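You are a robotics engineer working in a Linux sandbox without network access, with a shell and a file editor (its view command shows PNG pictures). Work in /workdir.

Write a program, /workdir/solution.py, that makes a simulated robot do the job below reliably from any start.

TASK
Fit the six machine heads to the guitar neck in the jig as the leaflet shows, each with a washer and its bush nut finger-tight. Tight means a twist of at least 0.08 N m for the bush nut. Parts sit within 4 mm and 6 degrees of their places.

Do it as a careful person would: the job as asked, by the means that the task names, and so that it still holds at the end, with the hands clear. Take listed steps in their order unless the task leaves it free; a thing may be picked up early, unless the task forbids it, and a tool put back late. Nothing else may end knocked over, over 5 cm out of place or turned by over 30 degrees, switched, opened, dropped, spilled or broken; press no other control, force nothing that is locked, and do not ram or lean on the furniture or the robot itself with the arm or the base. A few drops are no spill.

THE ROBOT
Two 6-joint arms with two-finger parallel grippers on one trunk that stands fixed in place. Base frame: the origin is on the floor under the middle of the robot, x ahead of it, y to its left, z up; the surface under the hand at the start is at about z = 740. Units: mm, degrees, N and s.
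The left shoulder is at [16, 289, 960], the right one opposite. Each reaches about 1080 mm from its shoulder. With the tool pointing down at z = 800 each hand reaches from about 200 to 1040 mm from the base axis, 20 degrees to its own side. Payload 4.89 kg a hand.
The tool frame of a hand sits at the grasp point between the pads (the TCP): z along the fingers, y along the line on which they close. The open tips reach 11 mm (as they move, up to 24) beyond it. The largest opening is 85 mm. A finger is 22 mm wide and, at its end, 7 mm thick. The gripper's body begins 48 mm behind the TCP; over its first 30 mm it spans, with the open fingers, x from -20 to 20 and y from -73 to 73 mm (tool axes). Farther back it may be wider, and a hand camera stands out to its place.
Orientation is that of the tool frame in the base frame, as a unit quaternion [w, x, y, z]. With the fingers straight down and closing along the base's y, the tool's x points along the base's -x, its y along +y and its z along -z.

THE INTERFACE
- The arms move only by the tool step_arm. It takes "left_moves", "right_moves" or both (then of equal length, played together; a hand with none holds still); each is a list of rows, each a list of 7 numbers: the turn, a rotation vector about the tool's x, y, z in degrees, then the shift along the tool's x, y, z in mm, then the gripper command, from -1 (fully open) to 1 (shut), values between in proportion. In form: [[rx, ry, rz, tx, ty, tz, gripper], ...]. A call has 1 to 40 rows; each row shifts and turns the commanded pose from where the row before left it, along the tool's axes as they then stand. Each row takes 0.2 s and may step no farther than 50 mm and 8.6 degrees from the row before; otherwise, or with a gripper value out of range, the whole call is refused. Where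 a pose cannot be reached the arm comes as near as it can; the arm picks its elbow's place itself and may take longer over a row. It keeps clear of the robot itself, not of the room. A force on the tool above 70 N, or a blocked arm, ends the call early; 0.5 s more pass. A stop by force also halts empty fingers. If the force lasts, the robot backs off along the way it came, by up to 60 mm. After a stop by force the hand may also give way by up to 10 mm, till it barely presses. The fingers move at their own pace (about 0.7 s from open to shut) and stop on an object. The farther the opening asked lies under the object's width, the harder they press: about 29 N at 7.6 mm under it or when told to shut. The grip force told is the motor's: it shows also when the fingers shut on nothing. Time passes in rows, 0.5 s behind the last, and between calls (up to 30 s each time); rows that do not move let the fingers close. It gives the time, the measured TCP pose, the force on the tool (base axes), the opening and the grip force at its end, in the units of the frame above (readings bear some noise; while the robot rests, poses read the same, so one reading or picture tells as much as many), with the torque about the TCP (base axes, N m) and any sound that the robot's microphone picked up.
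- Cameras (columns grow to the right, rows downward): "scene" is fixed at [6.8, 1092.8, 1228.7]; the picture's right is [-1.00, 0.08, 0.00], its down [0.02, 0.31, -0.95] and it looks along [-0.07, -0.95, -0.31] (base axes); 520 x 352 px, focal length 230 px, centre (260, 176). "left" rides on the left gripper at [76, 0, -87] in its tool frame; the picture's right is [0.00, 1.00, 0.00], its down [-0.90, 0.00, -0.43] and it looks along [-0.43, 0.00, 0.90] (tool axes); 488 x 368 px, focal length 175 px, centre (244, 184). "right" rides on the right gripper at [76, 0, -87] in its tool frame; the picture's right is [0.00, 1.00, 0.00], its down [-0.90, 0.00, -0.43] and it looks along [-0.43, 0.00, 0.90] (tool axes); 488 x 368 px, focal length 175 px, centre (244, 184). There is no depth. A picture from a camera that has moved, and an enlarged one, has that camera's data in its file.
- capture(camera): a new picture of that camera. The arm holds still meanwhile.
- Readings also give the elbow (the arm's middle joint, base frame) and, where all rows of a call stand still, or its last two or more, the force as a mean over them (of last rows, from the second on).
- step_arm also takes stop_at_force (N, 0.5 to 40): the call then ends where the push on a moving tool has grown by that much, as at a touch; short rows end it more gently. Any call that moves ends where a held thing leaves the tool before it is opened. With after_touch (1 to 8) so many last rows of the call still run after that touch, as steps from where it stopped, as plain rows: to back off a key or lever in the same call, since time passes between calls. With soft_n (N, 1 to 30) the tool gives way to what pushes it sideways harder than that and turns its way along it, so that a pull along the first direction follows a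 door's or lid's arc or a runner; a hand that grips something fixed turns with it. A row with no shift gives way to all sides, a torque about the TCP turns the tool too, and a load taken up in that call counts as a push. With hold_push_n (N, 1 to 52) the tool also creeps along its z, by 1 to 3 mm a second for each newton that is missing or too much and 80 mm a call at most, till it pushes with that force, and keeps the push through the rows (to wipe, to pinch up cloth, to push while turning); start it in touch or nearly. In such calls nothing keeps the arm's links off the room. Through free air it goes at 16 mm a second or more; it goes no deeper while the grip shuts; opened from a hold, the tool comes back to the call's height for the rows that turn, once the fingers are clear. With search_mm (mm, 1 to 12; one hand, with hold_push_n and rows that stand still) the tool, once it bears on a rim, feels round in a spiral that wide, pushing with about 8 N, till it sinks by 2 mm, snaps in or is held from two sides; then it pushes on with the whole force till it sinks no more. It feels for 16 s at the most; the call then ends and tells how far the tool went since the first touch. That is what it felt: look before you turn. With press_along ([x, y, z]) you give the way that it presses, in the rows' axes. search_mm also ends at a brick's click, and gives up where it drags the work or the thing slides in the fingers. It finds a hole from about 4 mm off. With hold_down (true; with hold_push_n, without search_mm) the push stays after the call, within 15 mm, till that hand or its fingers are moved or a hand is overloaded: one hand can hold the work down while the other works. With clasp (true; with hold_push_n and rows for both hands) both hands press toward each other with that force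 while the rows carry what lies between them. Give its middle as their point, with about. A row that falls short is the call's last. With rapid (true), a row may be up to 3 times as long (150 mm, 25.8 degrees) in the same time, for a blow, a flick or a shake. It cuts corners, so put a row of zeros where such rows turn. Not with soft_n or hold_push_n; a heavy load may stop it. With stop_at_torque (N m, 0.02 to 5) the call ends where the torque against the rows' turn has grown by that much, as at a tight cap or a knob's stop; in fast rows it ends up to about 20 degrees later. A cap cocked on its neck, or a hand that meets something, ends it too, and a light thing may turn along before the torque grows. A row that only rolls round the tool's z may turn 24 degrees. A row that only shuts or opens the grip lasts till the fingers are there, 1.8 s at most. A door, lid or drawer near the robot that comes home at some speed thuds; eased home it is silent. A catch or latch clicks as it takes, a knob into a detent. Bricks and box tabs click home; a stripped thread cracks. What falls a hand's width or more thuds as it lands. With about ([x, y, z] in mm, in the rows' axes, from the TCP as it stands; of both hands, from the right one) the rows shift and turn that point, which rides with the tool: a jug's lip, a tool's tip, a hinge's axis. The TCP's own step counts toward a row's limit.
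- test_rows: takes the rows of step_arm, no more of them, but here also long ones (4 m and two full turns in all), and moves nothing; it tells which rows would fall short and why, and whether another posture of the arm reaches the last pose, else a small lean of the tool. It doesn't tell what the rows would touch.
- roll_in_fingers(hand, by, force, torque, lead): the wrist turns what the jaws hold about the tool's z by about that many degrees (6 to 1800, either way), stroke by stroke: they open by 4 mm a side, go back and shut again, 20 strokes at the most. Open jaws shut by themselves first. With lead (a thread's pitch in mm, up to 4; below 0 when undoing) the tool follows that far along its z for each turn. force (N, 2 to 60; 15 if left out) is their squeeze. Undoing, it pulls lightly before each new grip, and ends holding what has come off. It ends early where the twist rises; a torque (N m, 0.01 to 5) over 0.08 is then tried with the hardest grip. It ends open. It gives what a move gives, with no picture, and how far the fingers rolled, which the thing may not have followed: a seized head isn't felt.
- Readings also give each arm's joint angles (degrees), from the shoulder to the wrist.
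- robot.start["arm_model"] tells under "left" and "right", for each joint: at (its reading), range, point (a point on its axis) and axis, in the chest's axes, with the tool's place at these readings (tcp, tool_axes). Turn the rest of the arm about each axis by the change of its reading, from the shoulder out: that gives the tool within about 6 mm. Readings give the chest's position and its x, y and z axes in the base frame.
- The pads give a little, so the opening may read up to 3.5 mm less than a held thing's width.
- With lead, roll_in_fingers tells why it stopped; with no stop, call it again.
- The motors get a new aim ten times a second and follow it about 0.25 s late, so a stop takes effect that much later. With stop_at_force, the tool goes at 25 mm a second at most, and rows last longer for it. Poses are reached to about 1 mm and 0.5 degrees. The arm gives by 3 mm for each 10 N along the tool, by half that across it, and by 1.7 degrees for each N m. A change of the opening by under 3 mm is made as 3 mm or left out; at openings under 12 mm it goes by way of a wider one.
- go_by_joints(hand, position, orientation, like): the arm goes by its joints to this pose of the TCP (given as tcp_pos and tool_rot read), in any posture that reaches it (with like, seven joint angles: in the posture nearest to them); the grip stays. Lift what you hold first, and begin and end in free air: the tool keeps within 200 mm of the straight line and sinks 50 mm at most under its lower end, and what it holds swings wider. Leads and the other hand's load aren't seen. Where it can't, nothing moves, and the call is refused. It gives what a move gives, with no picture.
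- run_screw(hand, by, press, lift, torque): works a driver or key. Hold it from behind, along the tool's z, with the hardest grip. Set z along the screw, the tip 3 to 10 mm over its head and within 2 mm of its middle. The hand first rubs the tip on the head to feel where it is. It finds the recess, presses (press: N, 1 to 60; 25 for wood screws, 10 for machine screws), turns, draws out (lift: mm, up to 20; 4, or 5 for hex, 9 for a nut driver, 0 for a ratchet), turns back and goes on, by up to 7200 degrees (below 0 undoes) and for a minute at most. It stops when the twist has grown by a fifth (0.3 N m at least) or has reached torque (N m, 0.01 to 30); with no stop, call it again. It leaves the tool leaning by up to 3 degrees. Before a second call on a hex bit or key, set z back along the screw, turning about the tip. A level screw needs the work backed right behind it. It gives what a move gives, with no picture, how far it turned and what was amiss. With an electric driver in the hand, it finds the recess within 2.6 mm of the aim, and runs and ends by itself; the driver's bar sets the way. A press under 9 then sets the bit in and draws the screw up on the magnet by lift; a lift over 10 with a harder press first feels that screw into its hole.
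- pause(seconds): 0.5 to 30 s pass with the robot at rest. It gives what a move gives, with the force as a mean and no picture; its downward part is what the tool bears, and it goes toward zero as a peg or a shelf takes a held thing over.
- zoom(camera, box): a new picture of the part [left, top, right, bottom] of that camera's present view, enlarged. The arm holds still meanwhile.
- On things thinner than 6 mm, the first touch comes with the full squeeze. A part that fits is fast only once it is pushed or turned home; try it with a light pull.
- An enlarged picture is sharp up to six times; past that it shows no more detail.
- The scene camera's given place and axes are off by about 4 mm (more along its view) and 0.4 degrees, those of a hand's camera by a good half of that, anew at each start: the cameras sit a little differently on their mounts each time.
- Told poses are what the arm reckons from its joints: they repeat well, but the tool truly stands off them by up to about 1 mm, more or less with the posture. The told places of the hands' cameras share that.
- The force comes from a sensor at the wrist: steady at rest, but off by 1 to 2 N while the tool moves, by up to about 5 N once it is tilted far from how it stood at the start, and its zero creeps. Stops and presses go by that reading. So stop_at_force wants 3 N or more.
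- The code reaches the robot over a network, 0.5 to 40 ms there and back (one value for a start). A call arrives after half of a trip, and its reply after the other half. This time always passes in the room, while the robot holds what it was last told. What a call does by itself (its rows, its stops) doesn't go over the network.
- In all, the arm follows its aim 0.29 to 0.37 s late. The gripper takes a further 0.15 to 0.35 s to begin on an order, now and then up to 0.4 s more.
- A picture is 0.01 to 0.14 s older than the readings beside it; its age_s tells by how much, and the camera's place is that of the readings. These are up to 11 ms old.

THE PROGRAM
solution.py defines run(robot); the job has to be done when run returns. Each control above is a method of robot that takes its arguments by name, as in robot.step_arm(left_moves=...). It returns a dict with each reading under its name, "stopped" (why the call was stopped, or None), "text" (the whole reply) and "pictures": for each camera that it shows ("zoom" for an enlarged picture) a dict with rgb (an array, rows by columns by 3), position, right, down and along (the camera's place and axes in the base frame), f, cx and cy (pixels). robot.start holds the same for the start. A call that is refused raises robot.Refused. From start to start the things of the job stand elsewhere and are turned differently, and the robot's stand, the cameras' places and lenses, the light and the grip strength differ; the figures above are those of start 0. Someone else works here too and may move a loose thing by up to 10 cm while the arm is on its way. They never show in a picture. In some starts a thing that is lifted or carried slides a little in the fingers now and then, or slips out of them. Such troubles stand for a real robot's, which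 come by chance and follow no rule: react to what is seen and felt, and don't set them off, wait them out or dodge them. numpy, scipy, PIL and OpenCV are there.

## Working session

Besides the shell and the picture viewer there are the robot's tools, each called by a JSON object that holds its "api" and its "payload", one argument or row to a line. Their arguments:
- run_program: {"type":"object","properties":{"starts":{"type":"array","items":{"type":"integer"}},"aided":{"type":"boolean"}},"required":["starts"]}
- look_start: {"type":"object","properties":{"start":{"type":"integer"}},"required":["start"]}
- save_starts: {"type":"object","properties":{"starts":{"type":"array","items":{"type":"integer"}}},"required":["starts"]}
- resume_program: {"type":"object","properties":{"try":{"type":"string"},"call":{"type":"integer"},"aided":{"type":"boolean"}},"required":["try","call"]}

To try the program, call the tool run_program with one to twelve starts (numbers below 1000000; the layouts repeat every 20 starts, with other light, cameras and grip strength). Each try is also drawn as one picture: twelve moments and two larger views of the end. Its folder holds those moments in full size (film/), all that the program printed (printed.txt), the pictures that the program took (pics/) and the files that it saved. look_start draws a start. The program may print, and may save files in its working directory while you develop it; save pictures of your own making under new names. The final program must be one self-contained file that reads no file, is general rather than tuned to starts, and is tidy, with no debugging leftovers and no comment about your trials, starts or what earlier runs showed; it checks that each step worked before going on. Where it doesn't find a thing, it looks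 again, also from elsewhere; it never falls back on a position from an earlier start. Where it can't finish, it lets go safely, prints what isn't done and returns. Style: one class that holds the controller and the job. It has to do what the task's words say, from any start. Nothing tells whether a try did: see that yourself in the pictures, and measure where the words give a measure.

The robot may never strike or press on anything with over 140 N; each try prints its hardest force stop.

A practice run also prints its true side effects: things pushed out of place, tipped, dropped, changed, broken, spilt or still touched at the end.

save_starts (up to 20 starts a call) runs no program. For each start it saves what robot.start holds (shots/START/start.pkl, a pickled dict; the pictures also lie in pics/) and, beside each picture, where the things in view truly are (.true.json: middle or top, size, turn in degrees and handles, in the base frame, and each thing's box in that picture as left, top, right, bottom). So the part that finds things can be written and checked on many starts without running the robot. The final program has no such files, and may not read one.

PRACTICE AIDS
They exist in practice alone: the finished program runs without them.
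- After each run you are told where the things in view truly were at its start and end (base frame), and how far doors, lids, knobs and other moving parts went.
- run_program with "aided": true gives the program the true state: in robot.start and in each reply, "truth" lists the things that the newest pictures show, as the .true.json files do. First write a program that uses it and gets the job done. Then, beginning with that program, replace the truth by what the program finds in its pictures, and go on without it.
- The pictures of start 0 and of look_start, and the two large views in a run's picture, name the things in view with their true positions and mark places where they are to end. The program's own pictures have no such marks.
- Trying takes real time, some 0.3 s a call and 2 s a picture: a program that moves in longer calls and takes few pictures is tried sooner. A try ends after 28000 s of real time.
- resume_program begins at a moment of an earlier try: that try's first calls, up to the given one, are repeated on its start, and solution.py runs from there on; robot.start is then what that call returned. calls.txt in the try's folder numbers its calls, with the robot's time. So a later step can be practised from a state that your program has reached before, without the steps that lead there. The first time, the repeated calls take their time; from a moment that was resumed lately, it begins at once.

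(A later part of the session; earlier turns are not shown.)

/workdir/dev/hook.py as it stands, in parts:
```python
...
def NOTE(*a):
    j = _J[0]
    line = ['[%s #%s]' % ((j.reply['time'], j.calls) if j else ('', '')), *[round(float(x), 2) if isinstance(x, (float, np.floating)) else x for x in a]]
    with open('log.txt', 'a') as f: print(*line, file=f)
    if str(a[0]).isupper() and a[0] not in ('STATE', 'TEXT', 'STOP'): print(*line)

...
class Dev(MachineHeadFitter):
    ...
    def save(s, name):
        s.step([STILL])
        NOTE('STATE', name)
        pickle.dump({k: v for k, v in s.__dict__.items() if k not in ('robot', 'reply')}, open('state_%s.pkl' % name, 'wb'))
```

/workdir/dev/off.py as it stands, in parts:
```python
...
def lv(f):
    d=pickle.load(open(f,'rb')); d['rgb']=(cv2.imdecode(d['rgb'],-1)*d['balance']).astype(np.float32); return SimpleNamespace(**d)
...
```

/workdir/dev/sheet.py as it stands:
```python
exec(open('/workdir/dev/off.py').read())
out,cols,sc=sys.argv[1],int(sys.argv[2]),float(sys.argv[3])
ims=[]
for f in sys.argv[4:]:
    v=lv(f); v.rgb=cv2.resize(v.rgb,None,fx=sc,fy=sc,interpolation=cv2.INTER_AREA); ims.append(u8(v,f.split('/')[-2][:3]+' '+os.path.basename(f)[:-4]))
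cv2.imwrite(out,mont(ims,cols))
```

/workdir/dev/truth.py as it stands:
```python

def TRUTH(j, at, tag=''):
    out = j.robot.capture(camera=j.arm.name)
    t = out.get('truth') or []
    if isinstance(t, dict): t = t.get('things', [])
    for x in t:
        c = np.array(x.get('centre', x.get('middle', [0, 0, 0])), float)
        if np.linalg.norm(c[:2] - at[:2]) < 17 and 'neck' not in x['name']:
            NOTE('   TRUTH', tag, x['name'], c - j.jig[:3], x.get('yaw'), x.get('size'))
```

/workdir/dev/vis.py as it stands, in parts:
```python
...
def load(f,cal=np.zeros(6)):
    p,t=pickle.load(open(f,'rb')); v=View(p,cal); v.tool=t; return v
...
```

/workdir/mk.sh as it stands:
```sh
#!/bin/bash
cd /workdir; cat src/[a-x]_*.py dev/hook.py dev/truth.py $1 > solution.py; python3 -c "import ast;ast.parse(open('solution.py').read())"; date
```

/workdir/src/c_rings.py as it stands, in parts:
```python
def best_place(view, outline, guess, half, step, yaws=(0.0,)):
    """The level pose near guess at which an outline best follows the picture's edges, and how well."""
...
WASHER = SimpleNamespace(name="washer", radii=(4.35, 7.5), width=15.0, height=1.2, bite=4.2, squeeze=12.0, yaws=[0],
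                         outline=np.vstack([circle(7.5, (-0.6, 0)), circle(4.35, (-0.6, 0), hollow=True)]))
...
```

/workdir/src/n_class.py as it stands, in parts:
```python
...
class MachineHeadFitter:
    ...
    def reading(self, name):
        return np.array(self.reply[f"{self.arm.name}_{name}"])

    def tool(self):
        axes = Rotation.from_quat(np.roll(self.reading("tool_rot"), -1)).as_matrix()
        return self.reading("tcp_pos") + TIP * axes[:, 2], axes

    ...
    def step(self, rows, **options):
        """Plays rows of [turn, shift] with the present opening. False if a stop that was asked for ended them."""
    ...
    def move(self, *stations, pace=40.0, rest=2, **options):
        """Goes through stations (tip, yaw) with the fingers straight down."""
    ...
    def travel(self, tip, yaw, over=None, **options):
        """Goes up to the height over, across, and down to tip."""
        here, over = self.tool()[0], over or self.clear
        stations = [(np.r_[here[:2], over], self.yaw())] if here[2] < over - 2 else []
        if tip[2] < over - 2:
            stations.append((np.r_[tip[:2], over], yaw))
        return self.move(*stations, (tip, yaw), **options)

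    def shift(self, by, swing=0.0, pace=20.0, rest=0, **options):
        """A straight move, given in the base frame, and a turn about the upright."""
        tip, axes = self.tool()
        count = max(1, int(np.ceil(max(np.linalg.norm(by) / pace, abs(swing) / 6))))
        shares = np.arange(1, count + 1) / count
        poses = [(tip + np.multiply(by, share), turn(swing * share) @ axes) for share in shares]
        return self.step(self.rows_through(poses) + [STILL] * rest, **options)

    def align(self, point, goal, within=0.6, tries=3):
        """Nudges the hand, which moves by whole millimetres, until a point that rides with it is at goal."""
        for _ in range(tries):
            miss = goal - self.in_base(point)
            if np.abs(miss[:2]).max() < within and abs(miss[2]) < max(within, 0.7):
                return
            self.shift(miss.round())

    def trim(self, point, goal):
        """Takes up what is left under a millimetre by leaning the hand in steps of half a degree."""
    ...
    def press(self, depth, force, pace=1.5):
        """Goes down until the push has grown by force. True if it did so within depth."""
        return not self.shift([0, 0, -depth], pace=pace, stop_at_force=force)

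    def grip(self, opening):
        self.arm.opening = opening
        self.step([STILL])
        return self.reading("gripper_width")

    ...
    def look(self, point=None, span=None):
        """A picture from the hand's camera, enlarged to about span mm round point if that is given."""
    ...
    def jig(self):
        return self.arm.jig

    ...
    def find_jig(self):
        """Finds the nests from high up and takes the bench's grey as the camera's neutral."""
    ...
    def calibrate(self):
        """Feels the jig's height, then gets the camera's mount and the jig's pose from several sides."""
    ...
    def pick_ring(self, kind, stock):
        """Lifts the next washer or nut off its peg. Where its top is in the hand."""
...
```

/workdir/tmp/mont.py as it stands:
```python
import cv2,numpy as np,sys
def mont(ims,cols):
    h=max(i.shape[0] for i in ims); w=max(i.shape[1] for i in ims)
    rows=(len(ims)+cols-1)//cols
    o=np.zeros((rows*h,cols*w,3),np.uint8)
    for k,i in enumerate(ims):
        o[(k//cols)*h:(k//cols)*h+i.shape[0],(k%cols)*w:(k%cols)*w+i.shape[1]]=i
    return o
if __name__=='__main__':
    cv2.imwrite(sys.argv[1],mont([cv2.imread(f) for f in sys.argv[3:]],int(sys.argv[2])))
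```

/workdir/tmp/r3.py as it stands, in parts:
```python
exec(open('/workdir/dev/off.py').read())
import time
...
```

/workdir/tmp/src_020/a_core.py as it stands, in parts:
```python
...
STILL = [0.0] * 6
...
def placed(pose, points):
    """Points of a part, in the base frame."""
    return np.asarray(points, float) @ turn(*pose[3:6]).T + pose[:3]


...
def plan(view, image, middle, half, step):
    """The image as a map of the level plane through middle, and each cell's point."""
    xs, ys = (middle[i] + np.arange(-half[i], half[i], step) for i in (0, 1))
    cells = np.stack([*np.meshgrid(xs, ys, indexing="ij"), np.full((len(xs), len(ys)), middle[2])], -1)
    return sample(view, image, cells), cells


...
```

```bash
cd /workdir && for s in 11 14; do echo == $s; grep -vE "fingerboard|check|in hand" runs/021_start$s/log.txt | cut -c1-200 | tail -32; ls runs/021_start$s | grep -E "^v(1[6-9]|2)" | tr '\n' ' '; done; python3 dev/sheet.py tmp/s1.png 3 1 runs/021_start11/v17[0-9]*.pkl runs/021_start11/v22[0-9]_*.pkl runs/021_start11/v23[0-3]_*.pkl runs/021_start14/v18[0-9]*.pkl
```

```text
== 11
[6.7 #3] jig 0.75 [644. 208. 752.   0.   0.   0.]
[29.1 #15] mount [ -0.82   1.61  -2.22  -0.3   -0.13  -0.06 647.03 206.59 752.1    0.01   0.     0.  ] 0.08
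[37.1 #18] jig 0.71 [646. 206. 752.   0.   0.   0.]
[60.4 #30] mount [ -0.38   0.82  -1.03   0.07  -0.04   0.15 647.02 206.16 751.5   -0.07   0.     0.  ] 0.08
[61.4 #31] STATE set_up
[185.9 #107] STATE fit_heads
[189.1 #109] neck 0.69 [793.72  40.   789.5    5.     0.     0.  ]
[221.8 #127] STATE fit_neck
[225.9 #129] posts [array([-0.25,  0.5 ]), array([-0.2, -0.1]), array([-0.2 ,  0.15]), array([0.25, 0.55]), array([0.4, 0.4]), array([0.45, 0.15])] [0.92 0.96 0.92 0.95 0.95 0.87]
[228.5 #131] survey washer 6
[239.1 #138] held [-0.23 -0.15 -0.  ] 0.75 14.7
[250.1 #148] inspect 0 [0.75 0.15] 0.98
[260.7 #155] held [-0.83 -0.22 -0.  ] 0.6 14.7
[272.4 #166] inspect 1 [-0.52  0.15] 0.97
[281.0 #173] STOP step_arm stopped in row 3 (left hand): the held thing left the tool; the commanded pose is now the measured one
[282.1 #173] MISHAP place_washer stopped in row 3 (left hand): the held thing left the tool; the commanded pose is now the measured one [-112.53  -39.29   51.2 ] 11.7
[293.1 #183] held [ 0.3 -0.  -0. ] 0.75 14.7
[305.2 #194] inspect 2 [-0.22  0.23] 0.97
[316.5 #203] held [-0.38  0.15  0.  ] 0.81 14.7
[325.9 #211] inspect 3 [0.98 0.67] 0.98
[336.5 #219] held [-0.45 -0.23 -0.  ] 0.52 14.4
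[346.5 #227] inspect 4 [ 0.38 -0.3 ] 0.98
[348.9 #229] survey washer 1
[353.3 #232] MISHAP place_washer the fingers met something [-124.83  -26.84    5.  ] 23.1
[357.9 #237] survey washer 1
[362.3 #240] MISHAP place_washer the fingers met something [-125.38  -26.79    5.1 ] 23.1
[367.3 #245] survey washer 1
[369.7 #247] MISHAP place_washer the washer has been moved [-120.63  -26.05   14.5 ] 23.1
[374.2 #252] survey washer 1
[378.8 #255] MISHAP place_washer the fingers met something [-124.74  -27.05    5.  ] 23.1
[383.6 #260] survey washer 1
[388.1 #263] MISHAP place_washer the fingers met something [-125.29  -26.85    5.2 ] 22.8
v166_inspect.pkl v168_pick_ring.pkl v174_attempt.pkl v178_pick_ring.pkl v183_bring.pkl v194_inspect.pkl v196_pick_ring.pkl v203_bring.pkl v211_inspect.pkl v213_pick_ring.pkl v219_bring.pkl v227_inspect.pkl v229_survey_rings.pkl v231_pick_ring.pkl v233_attempt.pkl v237_survey_rings.pkl v239_pick_ring.pkl v241_attempt.pkl v245_survey_rings.pkl v247_pick_ring.pkl v248_attempt.pkl v252_survey_rings.pkl v254_pick_ring.pkl v256_attempt.pkl v260_survey_rings.pkl v262_pick_ring.pkl v264_attempt.pkl == 14
[5.3 #3] jig 0.77 [650.  56. 752.   0.   0.   0.]
[27.6 #15] mount [  0.09  -0.77  -0.3    0.25   0.11  -0.05 646.89  56.65 751.9    0.15   0.    -0.  ] 0.07
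[36.0 #18] jig 0.75 [646.  56. 752.   0.   0.   0.]
[58.6 #30] mount [  1.38   0.75   1.55   0.    -0.03  -0.1  647.    56.52 752.    -0.04   0.     0.  ] 0.08
[59.6 #31] STATE set_up
[175.9 #102] STATE fit_heads
[182.2 #104] neck 0.74 [ 808.82 -177.07  790.      1.      0.      0.  ]
[209.2 #121] STATE fit_neck
[217.4 #124] posts [array([-0.2 ,  0.35]), array([-0.3, -0.1]), array([-0.35, -0.1 ]), array([-0.1, -0.3]), array([-0.05, -0.05]), array([0.1, 0.4])] [0.73 0.96 0.91 0.96 0.96 0.87]
[220.0 #126] survey washer 6
[229.7 #133] held [0. 0. 0.] 0.78 14.8
[242.0 #144] inspect 0 [-0.08  0.22] 0.98
[252.2 #151] held [-0.07  0.15  0.  ] 0.68 14.8
[262.3 #160] inspect 1 [0.22 0.  ] 0.97
[272.3 #167] held [-0.67 -0.07  0.  ] 0.64 14.8
[283.6 #177] inspect 2 [0.08 0.07] 0.97
[291.5 #183] STOP step_arm stopped in row 8 (left hand): the held thing left the tool; the commanded pose is now the measured one
[293.4 #183] MISHAP place_washer stopped in row 8 (left hand): the held thing left the tool; the commanded pose is now the measured one [-26.24  42.75  38.4 ] 11.5
[304.4 #193] held [-0.67  0.08 -0.  ] 0.72 14.8
[315.7 #203] inspect 3 [ 0.38 -0.67] 0.98
[326.4 #211] held [-0.  0.  0.] 0.84 14.8
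[339.1 #223] inspect 4 [-0.3   0.15] 0.96
[341.5 #225] survey washer 0
[344.1 #227] survey washer 0
[347.4 #229] survey washer 0
v160_inspect.pkl v162_pick_ring.pkl v167_bring.pkl v177_inspect.pkl v179_pick_ring.pkl v184_attempt.pkl v188_pick_ring.pkl v193_bring.pkl v203_inspect.pkl v205_pick_ring.pkl v211_bring.pkl v223_inspect.pkl v225_survey_rings.pkl v227_survey_rings.pkl v229_survey_rings.pkl 
```

View /workdir/tmp/s1.png

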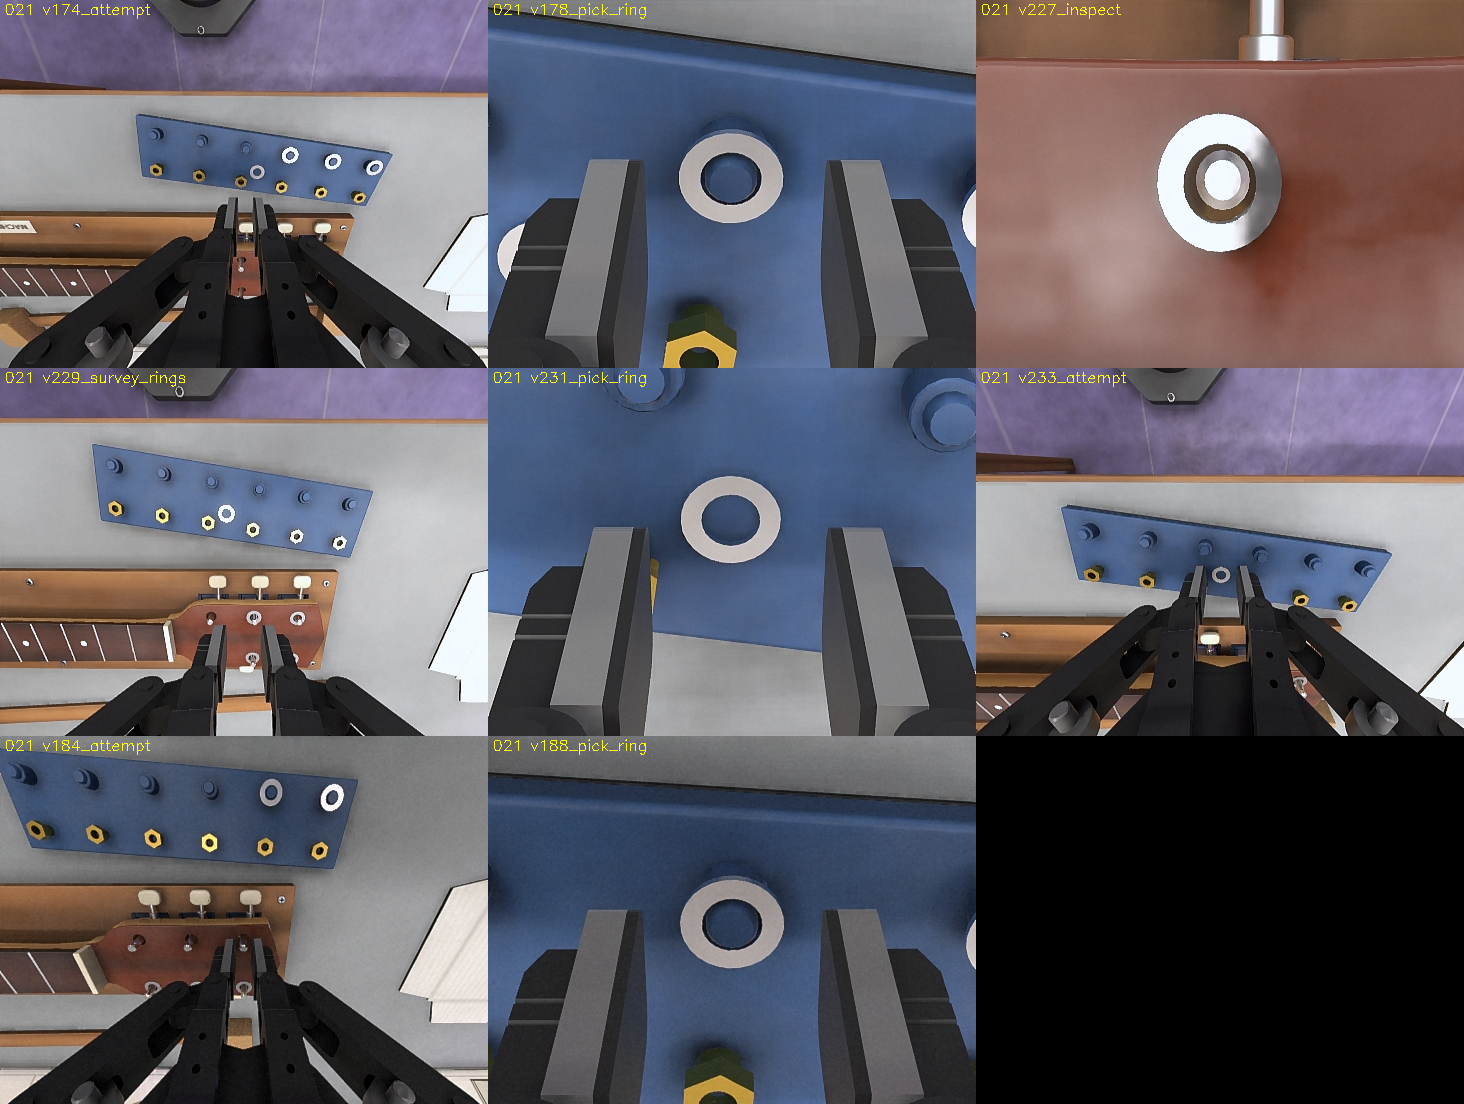

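```bash
cd /workdir && cat > dev/w1.py <<'EOF'
def truth_of(j, name, near=None):
    out = j.robot.capture(camera=j.arm.name)
    t = out.get('truth') or []
    if isinstance(t, dict): t = t.get('things', [])
    c = [np.array(x.get('centre', x.get('middle')), float) for x in t if name in x['name']]
    if near is not None and c: return min(c, key=lambda p: np.linalg.norm(p[:2] - near[:2]))
    return c

def see_flat(j, guess, reach=5):
    j.arm.opening = 24.0
    j.travel(np.r_[guess[:2], guess[2] + 12], 0, over=guess[2] + 12)
    view = j.look(guess, 60)
    pose, met = best_place(view, WASHER.outline, guess, (reach, reach, 0), 0.4)
    return pose[:3], met

def run(robot):
    j = Dev(robot); j.arm = j.left
    j.find_jig(); j.calibrate()
    stock = []
    point = j.pick_ring(WASHER, stock)
    spot = placed(j.jig, (-130, 190, -12))
    j.travel(spot + [0, 0, 6], 0)
    j.press(8, 3); NOTE('BENCH', j.tool()[0][2] - j.bench)
    j.grip(24.0); j.shift([0, 0, 10])
    j.save('flat')
    w = spot + [0, 0, 1.2]
    for force in (0, 4):
      for opening in (15.0, 14.6, 14.2, 13.8, 13.4, 13.0, 12.0):
        w, met = see_flat(j, w)
        j.arm.opening = 20.0
        j.move((np.r_[w[:2], j.bench + 1], 0), pace=8, rest=0)
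        j.align(np.zeros(3), np.r_[w[:2], j.bench + 1]); j.trim(np.zeros(3), np.r_[w[:2], j.bench + 1])
        f0 = j.reading('ft_force')[2]
        j.shift([0, 0, round(j.bench - 0.5 - force * 0.3 - j.tool()[0][2])], rest=2)
        z1, f1 = j.tool()[0][2] - j.bench, j.reading('ft_force')[2] - f0
        j.grip(opening); j.step([STILL] * 3)
        z2, f2, wd, gf = j.tool()[0][2] - j.bench, j.reading('ft_force')[2] - f0, j.reading('gripper_width'), j.reading('gripper_force')
        j.look(w, 50)
        try: j.shift([0, 0, 8], pace=2, rest=1)
        except Mishap as m: NOTE('LEFT', m)
        NOTE('TRY', force, opening, met, 'down', z1, f1, 'shut', z2, f2, wd, gf, 'up', j.reading('gripper_width'), j.reading('gripper_force'), truth_of(j, 'washer', w) - w)
        j.shift([0, 0, -5], pace=2)
        j.grip(24.0)
EOF
./mk.sh dev/w1.py
```

```text
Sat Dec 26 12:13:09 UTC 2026
```

{"api": "run_program", "payload": {
  "starts": [0],
  "aided": true
}}

```text
start 0: the program ran to its end; ended at 219 s after 212 calls; force stops 0; side effects: none; picture: runs/022_start0/film.png
truly, at the start (base frame, mm): guitar neck middle [692.0, -105.0, 779.0], turned -92.0 degrees; machine head middle [386.0, -199.0, 759.0], turned 177.0 degrees; washer middle [392.0, 129.0, 757.0], turned -90.0 degrees; machine head middle [440.0, -165.0, 759.0], turned 153.0 degrees; washer middle [392.0, 87.0, 757.0], turned -90.0 degrees; machine head middle [397.0, -285.0, 759.0], turned -164.0 degrees; washer middle [392.0, 45.0, 757.0], turned -90.0 degrees; machine head middle [409.0, -471.0, 759.0], turned -40.0 degrees; washer middle [392.0, 3.0, 757.0], turned -90.0 degrees; machine head middle [415.0, -347.0, 759.0], turned 95.0 degrees; washer middle [392.0,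 -39.0, 757.0], turned -90.0 degrees; machine head middle [434.0, -399.0, 759.0], turned 82.0 degrees; washer middle [392.0, -81.0, 757.0], turned -90.0 degrees; bush nut middle [426.0, 129.0, 753.0], turned -90.0 degrees; bush nut middle [426.0, 87.0, 753.0], turned -90.0 degrees; bush nut middle [426.0, 45.0, 753.0], turned -90.0 degrees
truly, at the end (base frame, mm): guitar neck middle [692.0, -105.0, 779.0], turned -92.0 degrees; machine head middle [386.0, -199.0, 759.0], turned 177.0 degrees; washer middle [392.0, 129.0, 757.0], turned -90.0 degrees; machine head middle [440.0, -165.0, 759.0], turned 153.0 degrees; washer middle [392.0, 87.0, 757.0], turned -90.0 degrees; machine head middle [397.0, -285.0, 759.0], turned -164.0 degrees; washer middle [392.0, 45.0, 757.0], turned -90.0 degrees; machine head middle [409.0, -471.0, 759.0], turned -40.0 degrees; washer middle [392.0, 3.0, 757.0], turned -90.0 degrees; machine head middle [415.0, -347.0, 759.0], turned 95.0 degrees; washer middle [392.0, -39.0, 757.0], turned -90.0 degrees; machine head middle [434.0, -399.0, 759.0], turned 82.0 degrees; washer middle [418.0, 247.0, 741.0], turned -90.0 degrees; bush nut middle [426.0, 129.0, 753.0], turned -90.0 degrees; bush nut middle [426.0, 87.0, 753.0], turned -90.0 degrees; bush nut middle [426.0, 45.0, 753.0], turned -90.0 degrees
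[42.4 #25] BENCH 0.0
[55.9 #40] TRY 0 15.0 0.98 down 0.31 2.4 shut 0.52 3.3 15.2 0.5 up 14.7 0.0 [ 0.69  0.36 -0.2 ]
[66.4 #51] TRY 0 14.6 0.98 down 0.0 0.1 shut 0.2 -0.1 14.7 0.1 up 14.7 0.1 [-0.51 -0.74 -0.2 ]
[79.4 #65] TRY 0 14.2 0.98 down 0.11 0.2 shut 0.31 0.9 14.1 0.2 up 14.1 0.1 [ 0.39 -0.34 -0.2 ]
[90.5 #76] TRY 0 13.8 0.98 down -0.3 -0.2 shut 0.4 1.7 14.1 0.0 up 14.1 0.0 [ 0.29 -0.14 -0.2 ]
[102.8 #89] TRY 0 13.4 0.98 down 0.0 0.0 shut 0.6 1.7 13.2 0.4 up 13.2 0.0 [ 0.29 -0.54 -0.2 ]
[114.9 #102] TRY 0 13.0 0.98 down -0.1 0.8 shut 0.4 2.0 13.2 0.2 up 13.2 0.0 [ 0.29 -0.24 -0.2 ]
[128.2 #116] TRY 0 12.0 0.98 down 0.01 2.8 shut 0.81 4.7 12.3 0.3 up 12.1 0.0 [ 0.39 -0.24 -0.2 ]
[140.3 #129] TRY 4 15.0 0.98 down 0.0 4.4 shut 0.0 6.0 15.6 0.8 up 15.2 0.1 [ 0.39 -0.44 -0.2 ]
[152.5 #142] TRY 4 14.6 0.98 down 0.21 5.7 shut 0.2 6.1 14.3 1.2 up 14.1 0.1 [ 0.09  0.36 -0.2 ]
[165.4 #156] TRY 4 14.2 0.98 down 0.1 7.0 shut 0.2 8.5 14.3 0.6 up 14.1 0.0 [ 0.09  0.26 -0.2 ]
[177.6 #169] TRY 4 13.8 0.98 down 0.21 5.4 shut 0.31 5.0 14.3 1.4 up 14.1 0.1 [-0.31  0.16 -0.2 ]
[191.4 #183] TRY 4 13.4 0.98 down -0.3 4.2 shut -0.1 6.7 14.3 0.2 up 14.3 0.1 [-0.31 -0.94 -0.2 ]
[204.3 #197] TRY 4 13.0 0.98 down -0.4 6.4 shut 0.1 8.9 12.8 1.9 up 12.3 0.0 [-0.81 -0.04 -0.2 ]
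[216.4 #210] TRY 4 12.0 0.98 down -0.1 5.1 shut 0.7 8.1 12.1 1.6 up 11.7 0.1 [-0.11  0.26 -0.2 ]
```

```bash
cd /workdir && ls runs/022_start0 | grep run.pkl | tr '\n' ' '; python3 dev/sheet.py tmp/s1.png 3 1 $(ls runs/022_start0/v*_run.pkl | sed -n '1p;4p;7p;8p;12p;14p')
```

```text
v038_run.pkl v049_run.pkl v063_run.pkl v074_run.pkl v087_run.pkl v100_run.pkl v114_run.pkl v127_run.pkl v140_run.pkl v154_run.pkl v167_run.pkl v181_run.pkl v195_run.pkl v208_run.pkl 
```

View /workdir/tmp/s1.png

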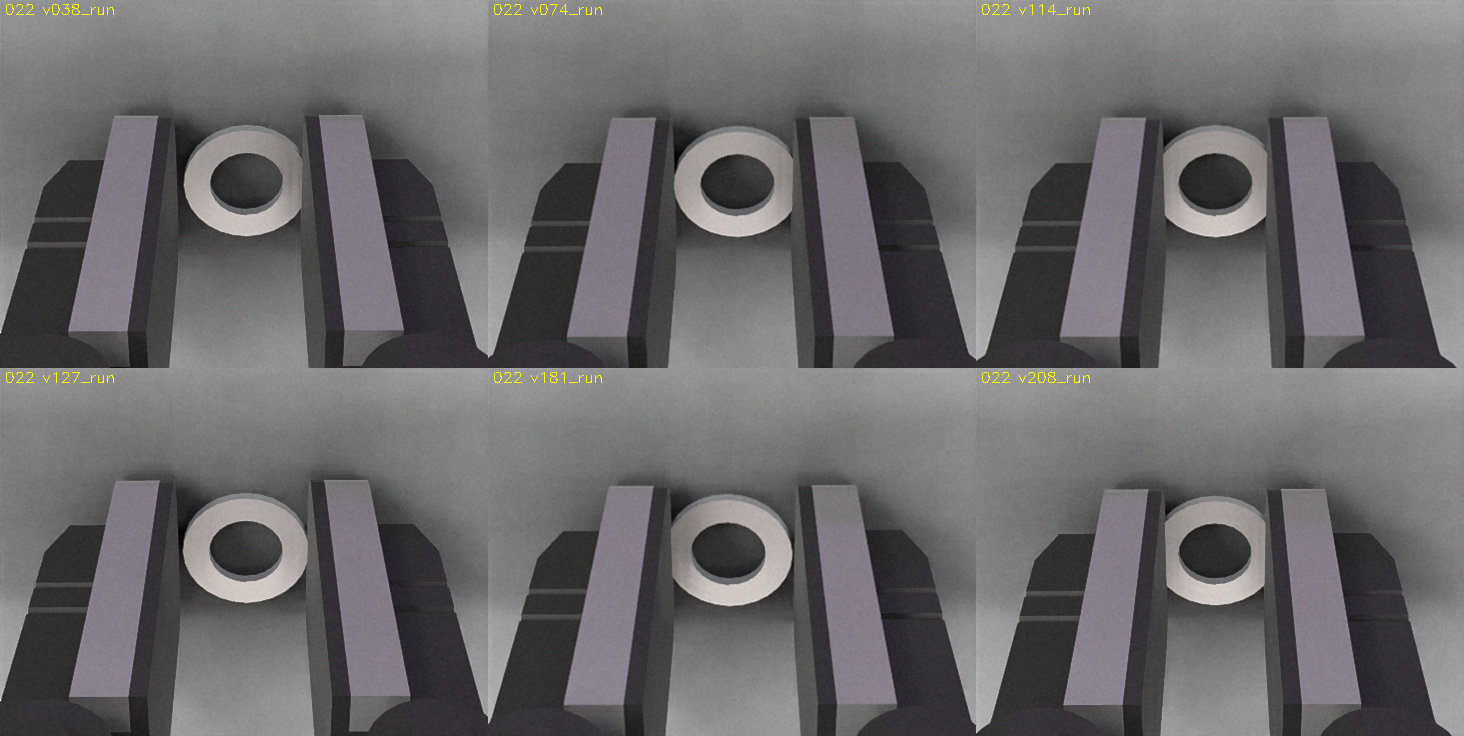

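```bash
cd /workdir && for s in 8 10 11 12 13 14; do echo == $s; grep -E "in hand|MISHAP" runs/021_start$s/log.txt | sed -E 's/ +/ /g' | cut -c1-70 | head -8;  grep -E " held " runs/021_start$s/log.txt | grep -v STOP | grep -v MISHAP| sed -E 's/ +/ /g; s/held//' | tr '\n' ';'; echo; grep fingerboard runs/021_start$s/log.txt | awk '{printf "%s ", $(NF-1)}'; echo; done; grep -h strokes runs/021_start8/log.txt runs/021_start10/log.txt | grep -v TEXT | cut -c1-200
```

```text
== 8
[88.5 #44] in hand [-0.12 -0.14 0. -0.2 -0. 0. ] 1.0
[108.1 #56] in hand [-0.15 -0.42 0. -0.06 -0. 0. ] 1.0
[127.0 #68] in hand [ 0.12 0.17 0. -0.31 -0. 0. ] 1.0
[156.0 #82] in hand [ 0.37 0.27 0. -0.84 -0. 0. ] 1.0
[171.0 #92] MISHAP seat_head stopped in row 7 (right hand): the held t
[195.4 #102] in hand [ 0.02 0.13 0. -0.01 -0. 0. ] 1.0
[221.3 #115] in hand [-0.01 -0.23 0. -0.46 -0. 0. ] 1.0
[708.6 #382] MISHAP screw stopped in row 4 (left hand): the held thing
[285.3 #160]  [-0.15 -0.08 0. ] 0.77 14.7;[305.7 #177]  [-0.45 0.15 0. ] 0.66 14.7;[327.9 #195]  [-0.22 0. -0. ] 0.8 14.7;[347.7 #211]  [-0.68 0.3 0. ] 0.57 14.7;[367.1 #227]  [-0.07 0.15 -0. ] 0.77 14.7;[387.4 #243]  [-0.07 0.23 -0. ] 0.79 14.7;[414.8 #265]  [-0.15 0.22 -0. ] 0.88 11.2;[528.4 #313]  [-0.07 0.23 -0. ] 0.87 10.8;[634.8 #354]  [-0.23 0.22 -0. ] 0.88 10.8;[748.4 #401]  [-0.15 0.15 0. ] 0.87 10.8;[866.0 #445]  [-0.22 0. 0. ] 0.88 10.8;[980.7 #490]  [0. 0.07 0. ] 0.89 10.8;
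0.8 0.64 0.36 0.16 0.1 0.07 0.55 0.14 0.99 
== 10
[79.0 #41] in hand [ 0.05 0.28 0. -0.72 -0. 0. ] 0.98
[97.0 #52] in hand [ 0.02 -0.58 0. -0.42 -0. 0. ] 1.0
[113.8 #64] in hand [ 0.02 -0.41 0. -1.07 -0. 0. ] 1.0
[129.9 #75] in hand [ 0.24 -0.45 0. -0.21 -0. 0. ] 1.0
[149.4 #87] in hand [ 0.2 0.36 0. 0.2 -0. 0. ] 1.0
[173.5 #98] in hand [-0.05 0.1 0. 0.49 -0. 0. ] 1.0
[234.7 #138]  [-0.45 0. 0. ] 0.6 14.8;[256.3 #156]  [ 0.08 0.07 -0. ] 0.79 14.8;[278.9 #174]  [-0.6 0.15 -0. ] 0.75 14.8;[301.2 #193]  [0. 0.15 0. ] 0.78 14.8;[323.9 #214]  [-0.22 0.08 -0. ] 0.9 14.8;[345.3 #232]  [-0.07 0.08 0. ] 0.85 14.8;[369.2 #252]  [-0.15 0.08 0. ] 0.93 11.2;[466.6 #286]  [ 0.07 0.08 -0. ] 0.92 11.2;[593.7 #338]  [-0.23 0.07 -0. ] 0.92 11.2;[708.9 #382]  [-0.15 0.15 -0. ] 0.9 10.8;[828.6 #429]  [-0.22 0.08 0. ] 0.92 11.2;[946.5 #471]  [0.07 0.07 0. ] 0.94 11.2;
0.37 0.84 0.37 0.29 0.1 1.06 
== 11
[84.0 #42] in hand [-0.07 0.27 0. -0.11 -0. 0. ] 1.0
[108.6 #55] in hand [ 0.12 0. 0. -1.04 -0. -0. ] 1.0
[124.1 #66] in hand [-0.13 0.35 0. -0.61 -0. 0. ] 1.0
[141.8 #77] in hand [-0.15 -0.4 0. -1.08 -0. 0. ] 1.0
[161.4 #89] in hand [ 0.22 -0.38 0. -0.65 -0. 0. ] 1.0
[179.3 #101] in hand [ 0.02 -0.3 0. 1.96 -0. 0. ] 1.0
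[282.1 #173] MISHAP place_washer stopped in row 3 (left hand): the hel
[353.3 #232] MISHAP place_washer the fingers met something [-124.83 -2
[239.1 #138]  [-0.23 -0.15 -0. ] 0.75 14.7;[260.7 #155]  [-0.83 -0.22 -0. ] 0.6 14.7;[293.1 #183]  [ 0.3 -0. -0. ] 0.75 14.7;[316.5 #203]  [-0.38 0.15 0. ] 0.81 14.7;[336.5 #219]  [-0.45 -0.23 -0. ] 0.52 14.4;
1.8 0.49 0.6 0.35 0.37 1.34 
== 12
[77.1 #41] in hand [-0.06 -0.22 0. -0.27 -0. 0. ] 1.0
[93.5 #52] in hand [ 0.17 -0.26 0. -0.14 -0. 0. ] 1.0
[110.9 #65] in hand [-0.43 -0.2 0. -0.4 -0. 0. ] 1.0
[130.0 #77] in hand [ 0.17 -0.15 0. -0.12 -0. -0. ] 1.0
[147.8 #88] in hand [-0.02 -0.02 0. -0.1 -0. 0. ] 1.0
[173.1 #101] in hand [ 0.04 -0.07 0. -0.46 -0. 0. ] 1.0
[235.4 #140]  [-0.37 0.3 -0. ] 0.66 14.9;[255.4 #156]  [-0.45 -0.07 -0. ] 0.7 14.9;[277.9 #175]  [-0.07 -0.15 0. ] 0.74 14.9;[298.4 #192]  [-0.52 0.08 0. ] 0.74 14.9;[317.7 #207]  [-0.07 0.15 0. ] 0.75 14.9;[337.2 #223]  [-0.07 0.08 0. ] 0.82 14.9;[365.4 #245]  [-0.15 0. 0. ] 0.92 11.2;[463.7 #279]  [-0. 0. -0.] 0.91 11.2;[563.4 #312]  [-0.6 -0.07 -0. ] 0.92 11.2;[733.3 #372]  [ 0.07 -0. 0. ] 0.92 11.2;[869.0 #427]  [-0.08 -0.07 0. ] 0.93 11.2;[1008.2 #486]  [-0.52 -0.08 -0. ] 0.93 11.2;
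0.39 0.29 0.24 0.12 0.16 0.16 1.16 
== 13
[80.0 #41] in hand [ 0.04 -0.07 0. -0.24 -0. 0. ] 1.0
[97.5 #52] in hand [-0.23 -0.25 0. -0.38 -0. 0. ] 1.0
[114.8 #63] in hand [-0.05 -0.28 0. -0.25 -0. 0. ] 1.0
[135.1 #77] in hand [ 0.1 0.31 0. -0.76 -0. 0. ] 1.0
[156.4 #90] MISHAP seat_head stopped in row 5 (right hand): the held t
[172.7 #99] in hand [ 0.33 0.25 0. -0.75 -0. 0. ] 0.98
[202.4 #113] in hand [-0.06 0.01 0. -0.08 -0. 0. ] 1.0
[265.5 #151]  [-0.22 0.15 -0. ] 0.71 14.8;[290.7 #170]  [-0.22 -0.08 0. ] 0.71 14.8;[316.3 #190]  [-0.52 -0. 0. ] 0.69 14.8;[338.6 #207]  [-0.68 0.07 -0. ] 0.73 14.8;[358.4 #222]  [-0.68 0.3 0. ] 0.57 14.8;[380.0 #238]  [-0.75 0.07 0. ] 0.75 14.8;[409.1 #261]  [ 0.52 0.08 -0. ] 0.88 11.2;[558.7 #320]  [-0.38 0.15 0. ] 0.92 11.2;[662.5 #356]  [-0.45 0.07 0. ] 0.92 11.2;[777.1 #398]  [-0.45 0.08 -0. ] 0.93 11.2;[893.0 #443]  [-0.52 0.08 -0. ] 0.94 11.2;[1007.9 #487]  [0.07 0. 0. ] 0.93 11.2;
1.64 0.68 0.4 0.31 0.1 1.58 
== 14
[76.4 #39] in hand [ 0.26 0.29 0. -0.72 -0. 0. ] 1.0
[96.2 #50] in hand [ 0.22 -0.37 0. -0.63 -0. 0. ] 1.0
[112.1 #61] in hand [-0.28 -0.13 0. -0.06 -0. 0. ] 1.0
[128.5 #72] in hand [ 0.03 -0.17 0. -0.06 -0. 0. ] 1.0
[148.1 #85] in hand [-0.04 0.31 0. -0.55 -0. 0. ] 1.0
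[169.9 #96] in hand [ 0.2 0.31 0. -0.49 -0. 0. ] 1.0
[293.4 #183] MISHAP place_washer stopped in row 8 (left hand): the hel
[229.7 #133]  [0. 0. 0.] 0.78 14.8;[252.2 #151]  [-0.07 0.15 0. ] 0.68 14.8;[272.3 #167]  [-0.67 -0.07 0. ] 0.64 14.8;[304.4 #193]  [-0.67 0.08 -0. ] 0.72 14.8;[326.4 #211]  [-0. 0. 0.] 0.84 14.8;
1.3 0.44 0.92 0.56 0.27 0.91 
[488.9 #295] strokes 27.41 [-0.7  0.2 -0.5  0.2 -0.2 -0.1 -0.3  1.1 -1.2 -0.6 -1.1 -0.8 -1.2 -0.6 -0.9 -0.5 -0.8 -0.5] [-0.31 -0.2  -0.5 ]
[600.1 #340] strokes 27.71 [-0.6 -0.1 -0.8 -0.3 -0.8 -0.3 -0.8 -0.2 -0.8 -0.7 -1.1 -0.1 -0.5 -0.3 -0.8  0.   0.   0.1] [ 0.31 -0.31  0.1 ]
[718.3 #390] strokes 27.9 [] [0. 0. 0.]
[823.7 #427] strokes 26.9 [-0.3  0.5 -0.1  0.8  0.3  0.3 -0.1  0.6  0.   0.4  0.   0.5  0.   0.4 -0.1  0.3  0.  -0. ] [-0.42 -0.19 -0.  ]
[941.9 #472] strokes 27.7 [-0.8  0.1 -0.4 -0.4 -0.9 -0.1 -0.6 -0.2 -0.7 -0.6 -0.8 -0.2 -0.6 -0.5 -0.7 -0.2 -0.5 -0.6] [ 0.02 -0.17 -0.6 ]
[1053.2 #515] strokes 27.71 [-0.6 -0.6 -0.6 -0.2 -0.7 -0.6 -1.1 -0.4 -0.9 -0.4 -0.9 -0.5 -0.9 -0.5 -0.9 -0.3 -0.5 -0.5] [ 0.46 -0.15 -0.5 ]
[436.0 #275] strokes 28.01 [-0.9 -0.3 -1.  -0.4 -0.9 -0.5 -1.  -0.3 -0.9 -0.5 -1.  -0.5 -1.1 -1. ] [ 0.63  0.67 -1.  ]
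[541.2 #312] strokes 27.9 [-0.6 -0.2  0.1  0.1 -0.5  0.3 -0.6 -0.3 -0.7 -0.5 -0.7 -0.2 -0.6 -0.3] [-0.42 -0.07 -0.3 ]
[664.2 #362] strokes 27.6 [-0.1  0.2 -0.4 -0.2 -0.5  0.4 -0.1  0.5 -1.1 -0.5 -1.1 -0.5 -0.8 -0.6] [ 0.43  0.14 -0.6 ]
[787.1 #411] strokes 27.7 [ 0.4  1.6  0.5  0.6 -0.1  0.6  0.   0.6 -0.1  0.4 -0.2  0.4 -0.1  1.7  0.   0. ] [-0.06 -0.71  0.  ]
[901.1 #451] strokes 27.6 [-0.5 -0.2 -0.7 -0.2  0.   0.1 -0.5 -0.3 -0.1 -0.2 -0.3 -0.2 -0.5  0.2] [-0.04 -0.62  0.2 ]
[1014.1 #492] strokes 27.5 [-0.7  0.  -0.6 -0.4 -0.9 -0.5 -0.4  0.2 -0.3 -0.3 -0.2  0.1 -0.4  0. ] [-0.14 -0.33  0.  ]
```

```bash
cd /workdir && sed -n '166,175p' runs/021_start11/calls.txt; sed -n '177,185p' runs/021_start14/calls.txt; ls runs/021_start14/film | head -20; python3 dev/sheet.py tmp/s1.png 3 1 runs/021_start11/v168*.pkl runs/021_start14/v179*.pkl runs/021_start14/v167*.pkl runs/021_start14/v193*.pkl runs/021_start14/v203*.pkl runs/021_start14/v225*.pkl
```

```text
166 272.5 s zoom
167 275.5 s step_arm
168 275.5 s zoom
169 277.4 s step_arm
170 278.3 s step_arm
171 279.8 s step_arm
172 281.0 s step_arm
173 282.1 s step_arm
174 282.1 s capture
175 283.2 s step_arm
177 283.6 s zoom
178 286.6 s step_arm
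179 286.7 s zoom
180 288.6 s step_arm
181 290.2 s step_arm
182 291.5 s step_arm
183 293.4 s step_arm
184 293.4 s capture
185 294.5 s step_arm
00_0s.png
01_22s.png
02_46s.png
03_69s.png
04_89s.png
05_113s.png
06_136s.png
07_182s.png
08_217s.png
09_255s.png
10_316s.png
11_353s.png
```

View /workdir/tmp/s1.png

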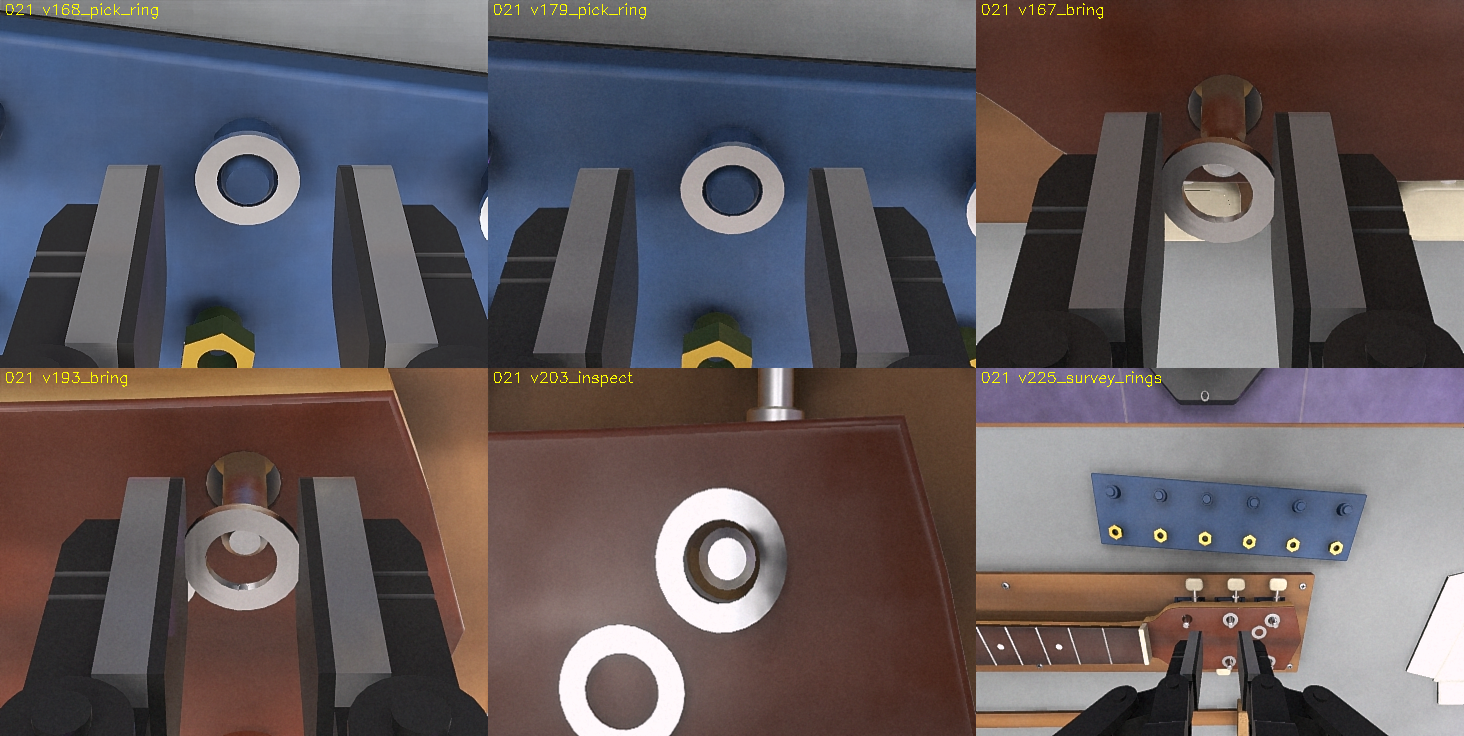

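```bash
cd /workdir && cat > tmp/p1.py <<'EOF'
exec(open('/workdir/dev/off.py').read())
v=lv('runs/021_start14/v225_survey_rings.pkl')
ims=[]
for h in (0,-4,-12,24.8):
    mid=v.jig[:3]+[-80,0,h]
    flat,cells=plan(v,v.rgb,mid,(170,170),0.5)
    im=np.ascontiguousarray(np.clip(np.nan_to_num(flat),0,255).astype(np.uint8)[...,::-1])
    for x in range(-240,90,20):
        r=int((x+250)*2); cv2.line(im,(0,r),(10,r),(0,255,0)); cv2.putText(im,str(x),(12,r+4),0,0.35,(0,255,0))
    for y in range(-160,170,20):
        c=int((y+170)*2); cv2.line(im,(c,0),(c,680),(0,255,0),1) if y in(0,80) else cv2.line(im,(c,0),(c,10),(0,255,0)); cv2.putText(im,str(y),(c-10,22),0,0.35,(0,255,0))
    ims.append(im)
cv2.imwrite('tmp/s1.png',np.vstack([np.hstack(ims[:2]),np.hstack(ims[2:])]))
EOF
python3 tmp/p1.py; python3 - <<'EOF'
import json,glob
t=json.load(open(glob.glob('/workdir/shots/14/pics/*scene*.true.json')[0]))
t=t if isinstance(t,list) else t.get('things',t)
for x in t:
    if x['name'] not in ('washer','bush nut','machine head'): print({k:v for k,v in x.items() if k!='box'})
EOF
```

```text
{'name': 'guitar neck', 'centre': [809.0, -167.0, 779.0], 'size': [625.0, 80.0, 27.0], 'yaw': -89.0, 'tilt': 0, 'foot_top_z': [766.0, 793.0]}
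```

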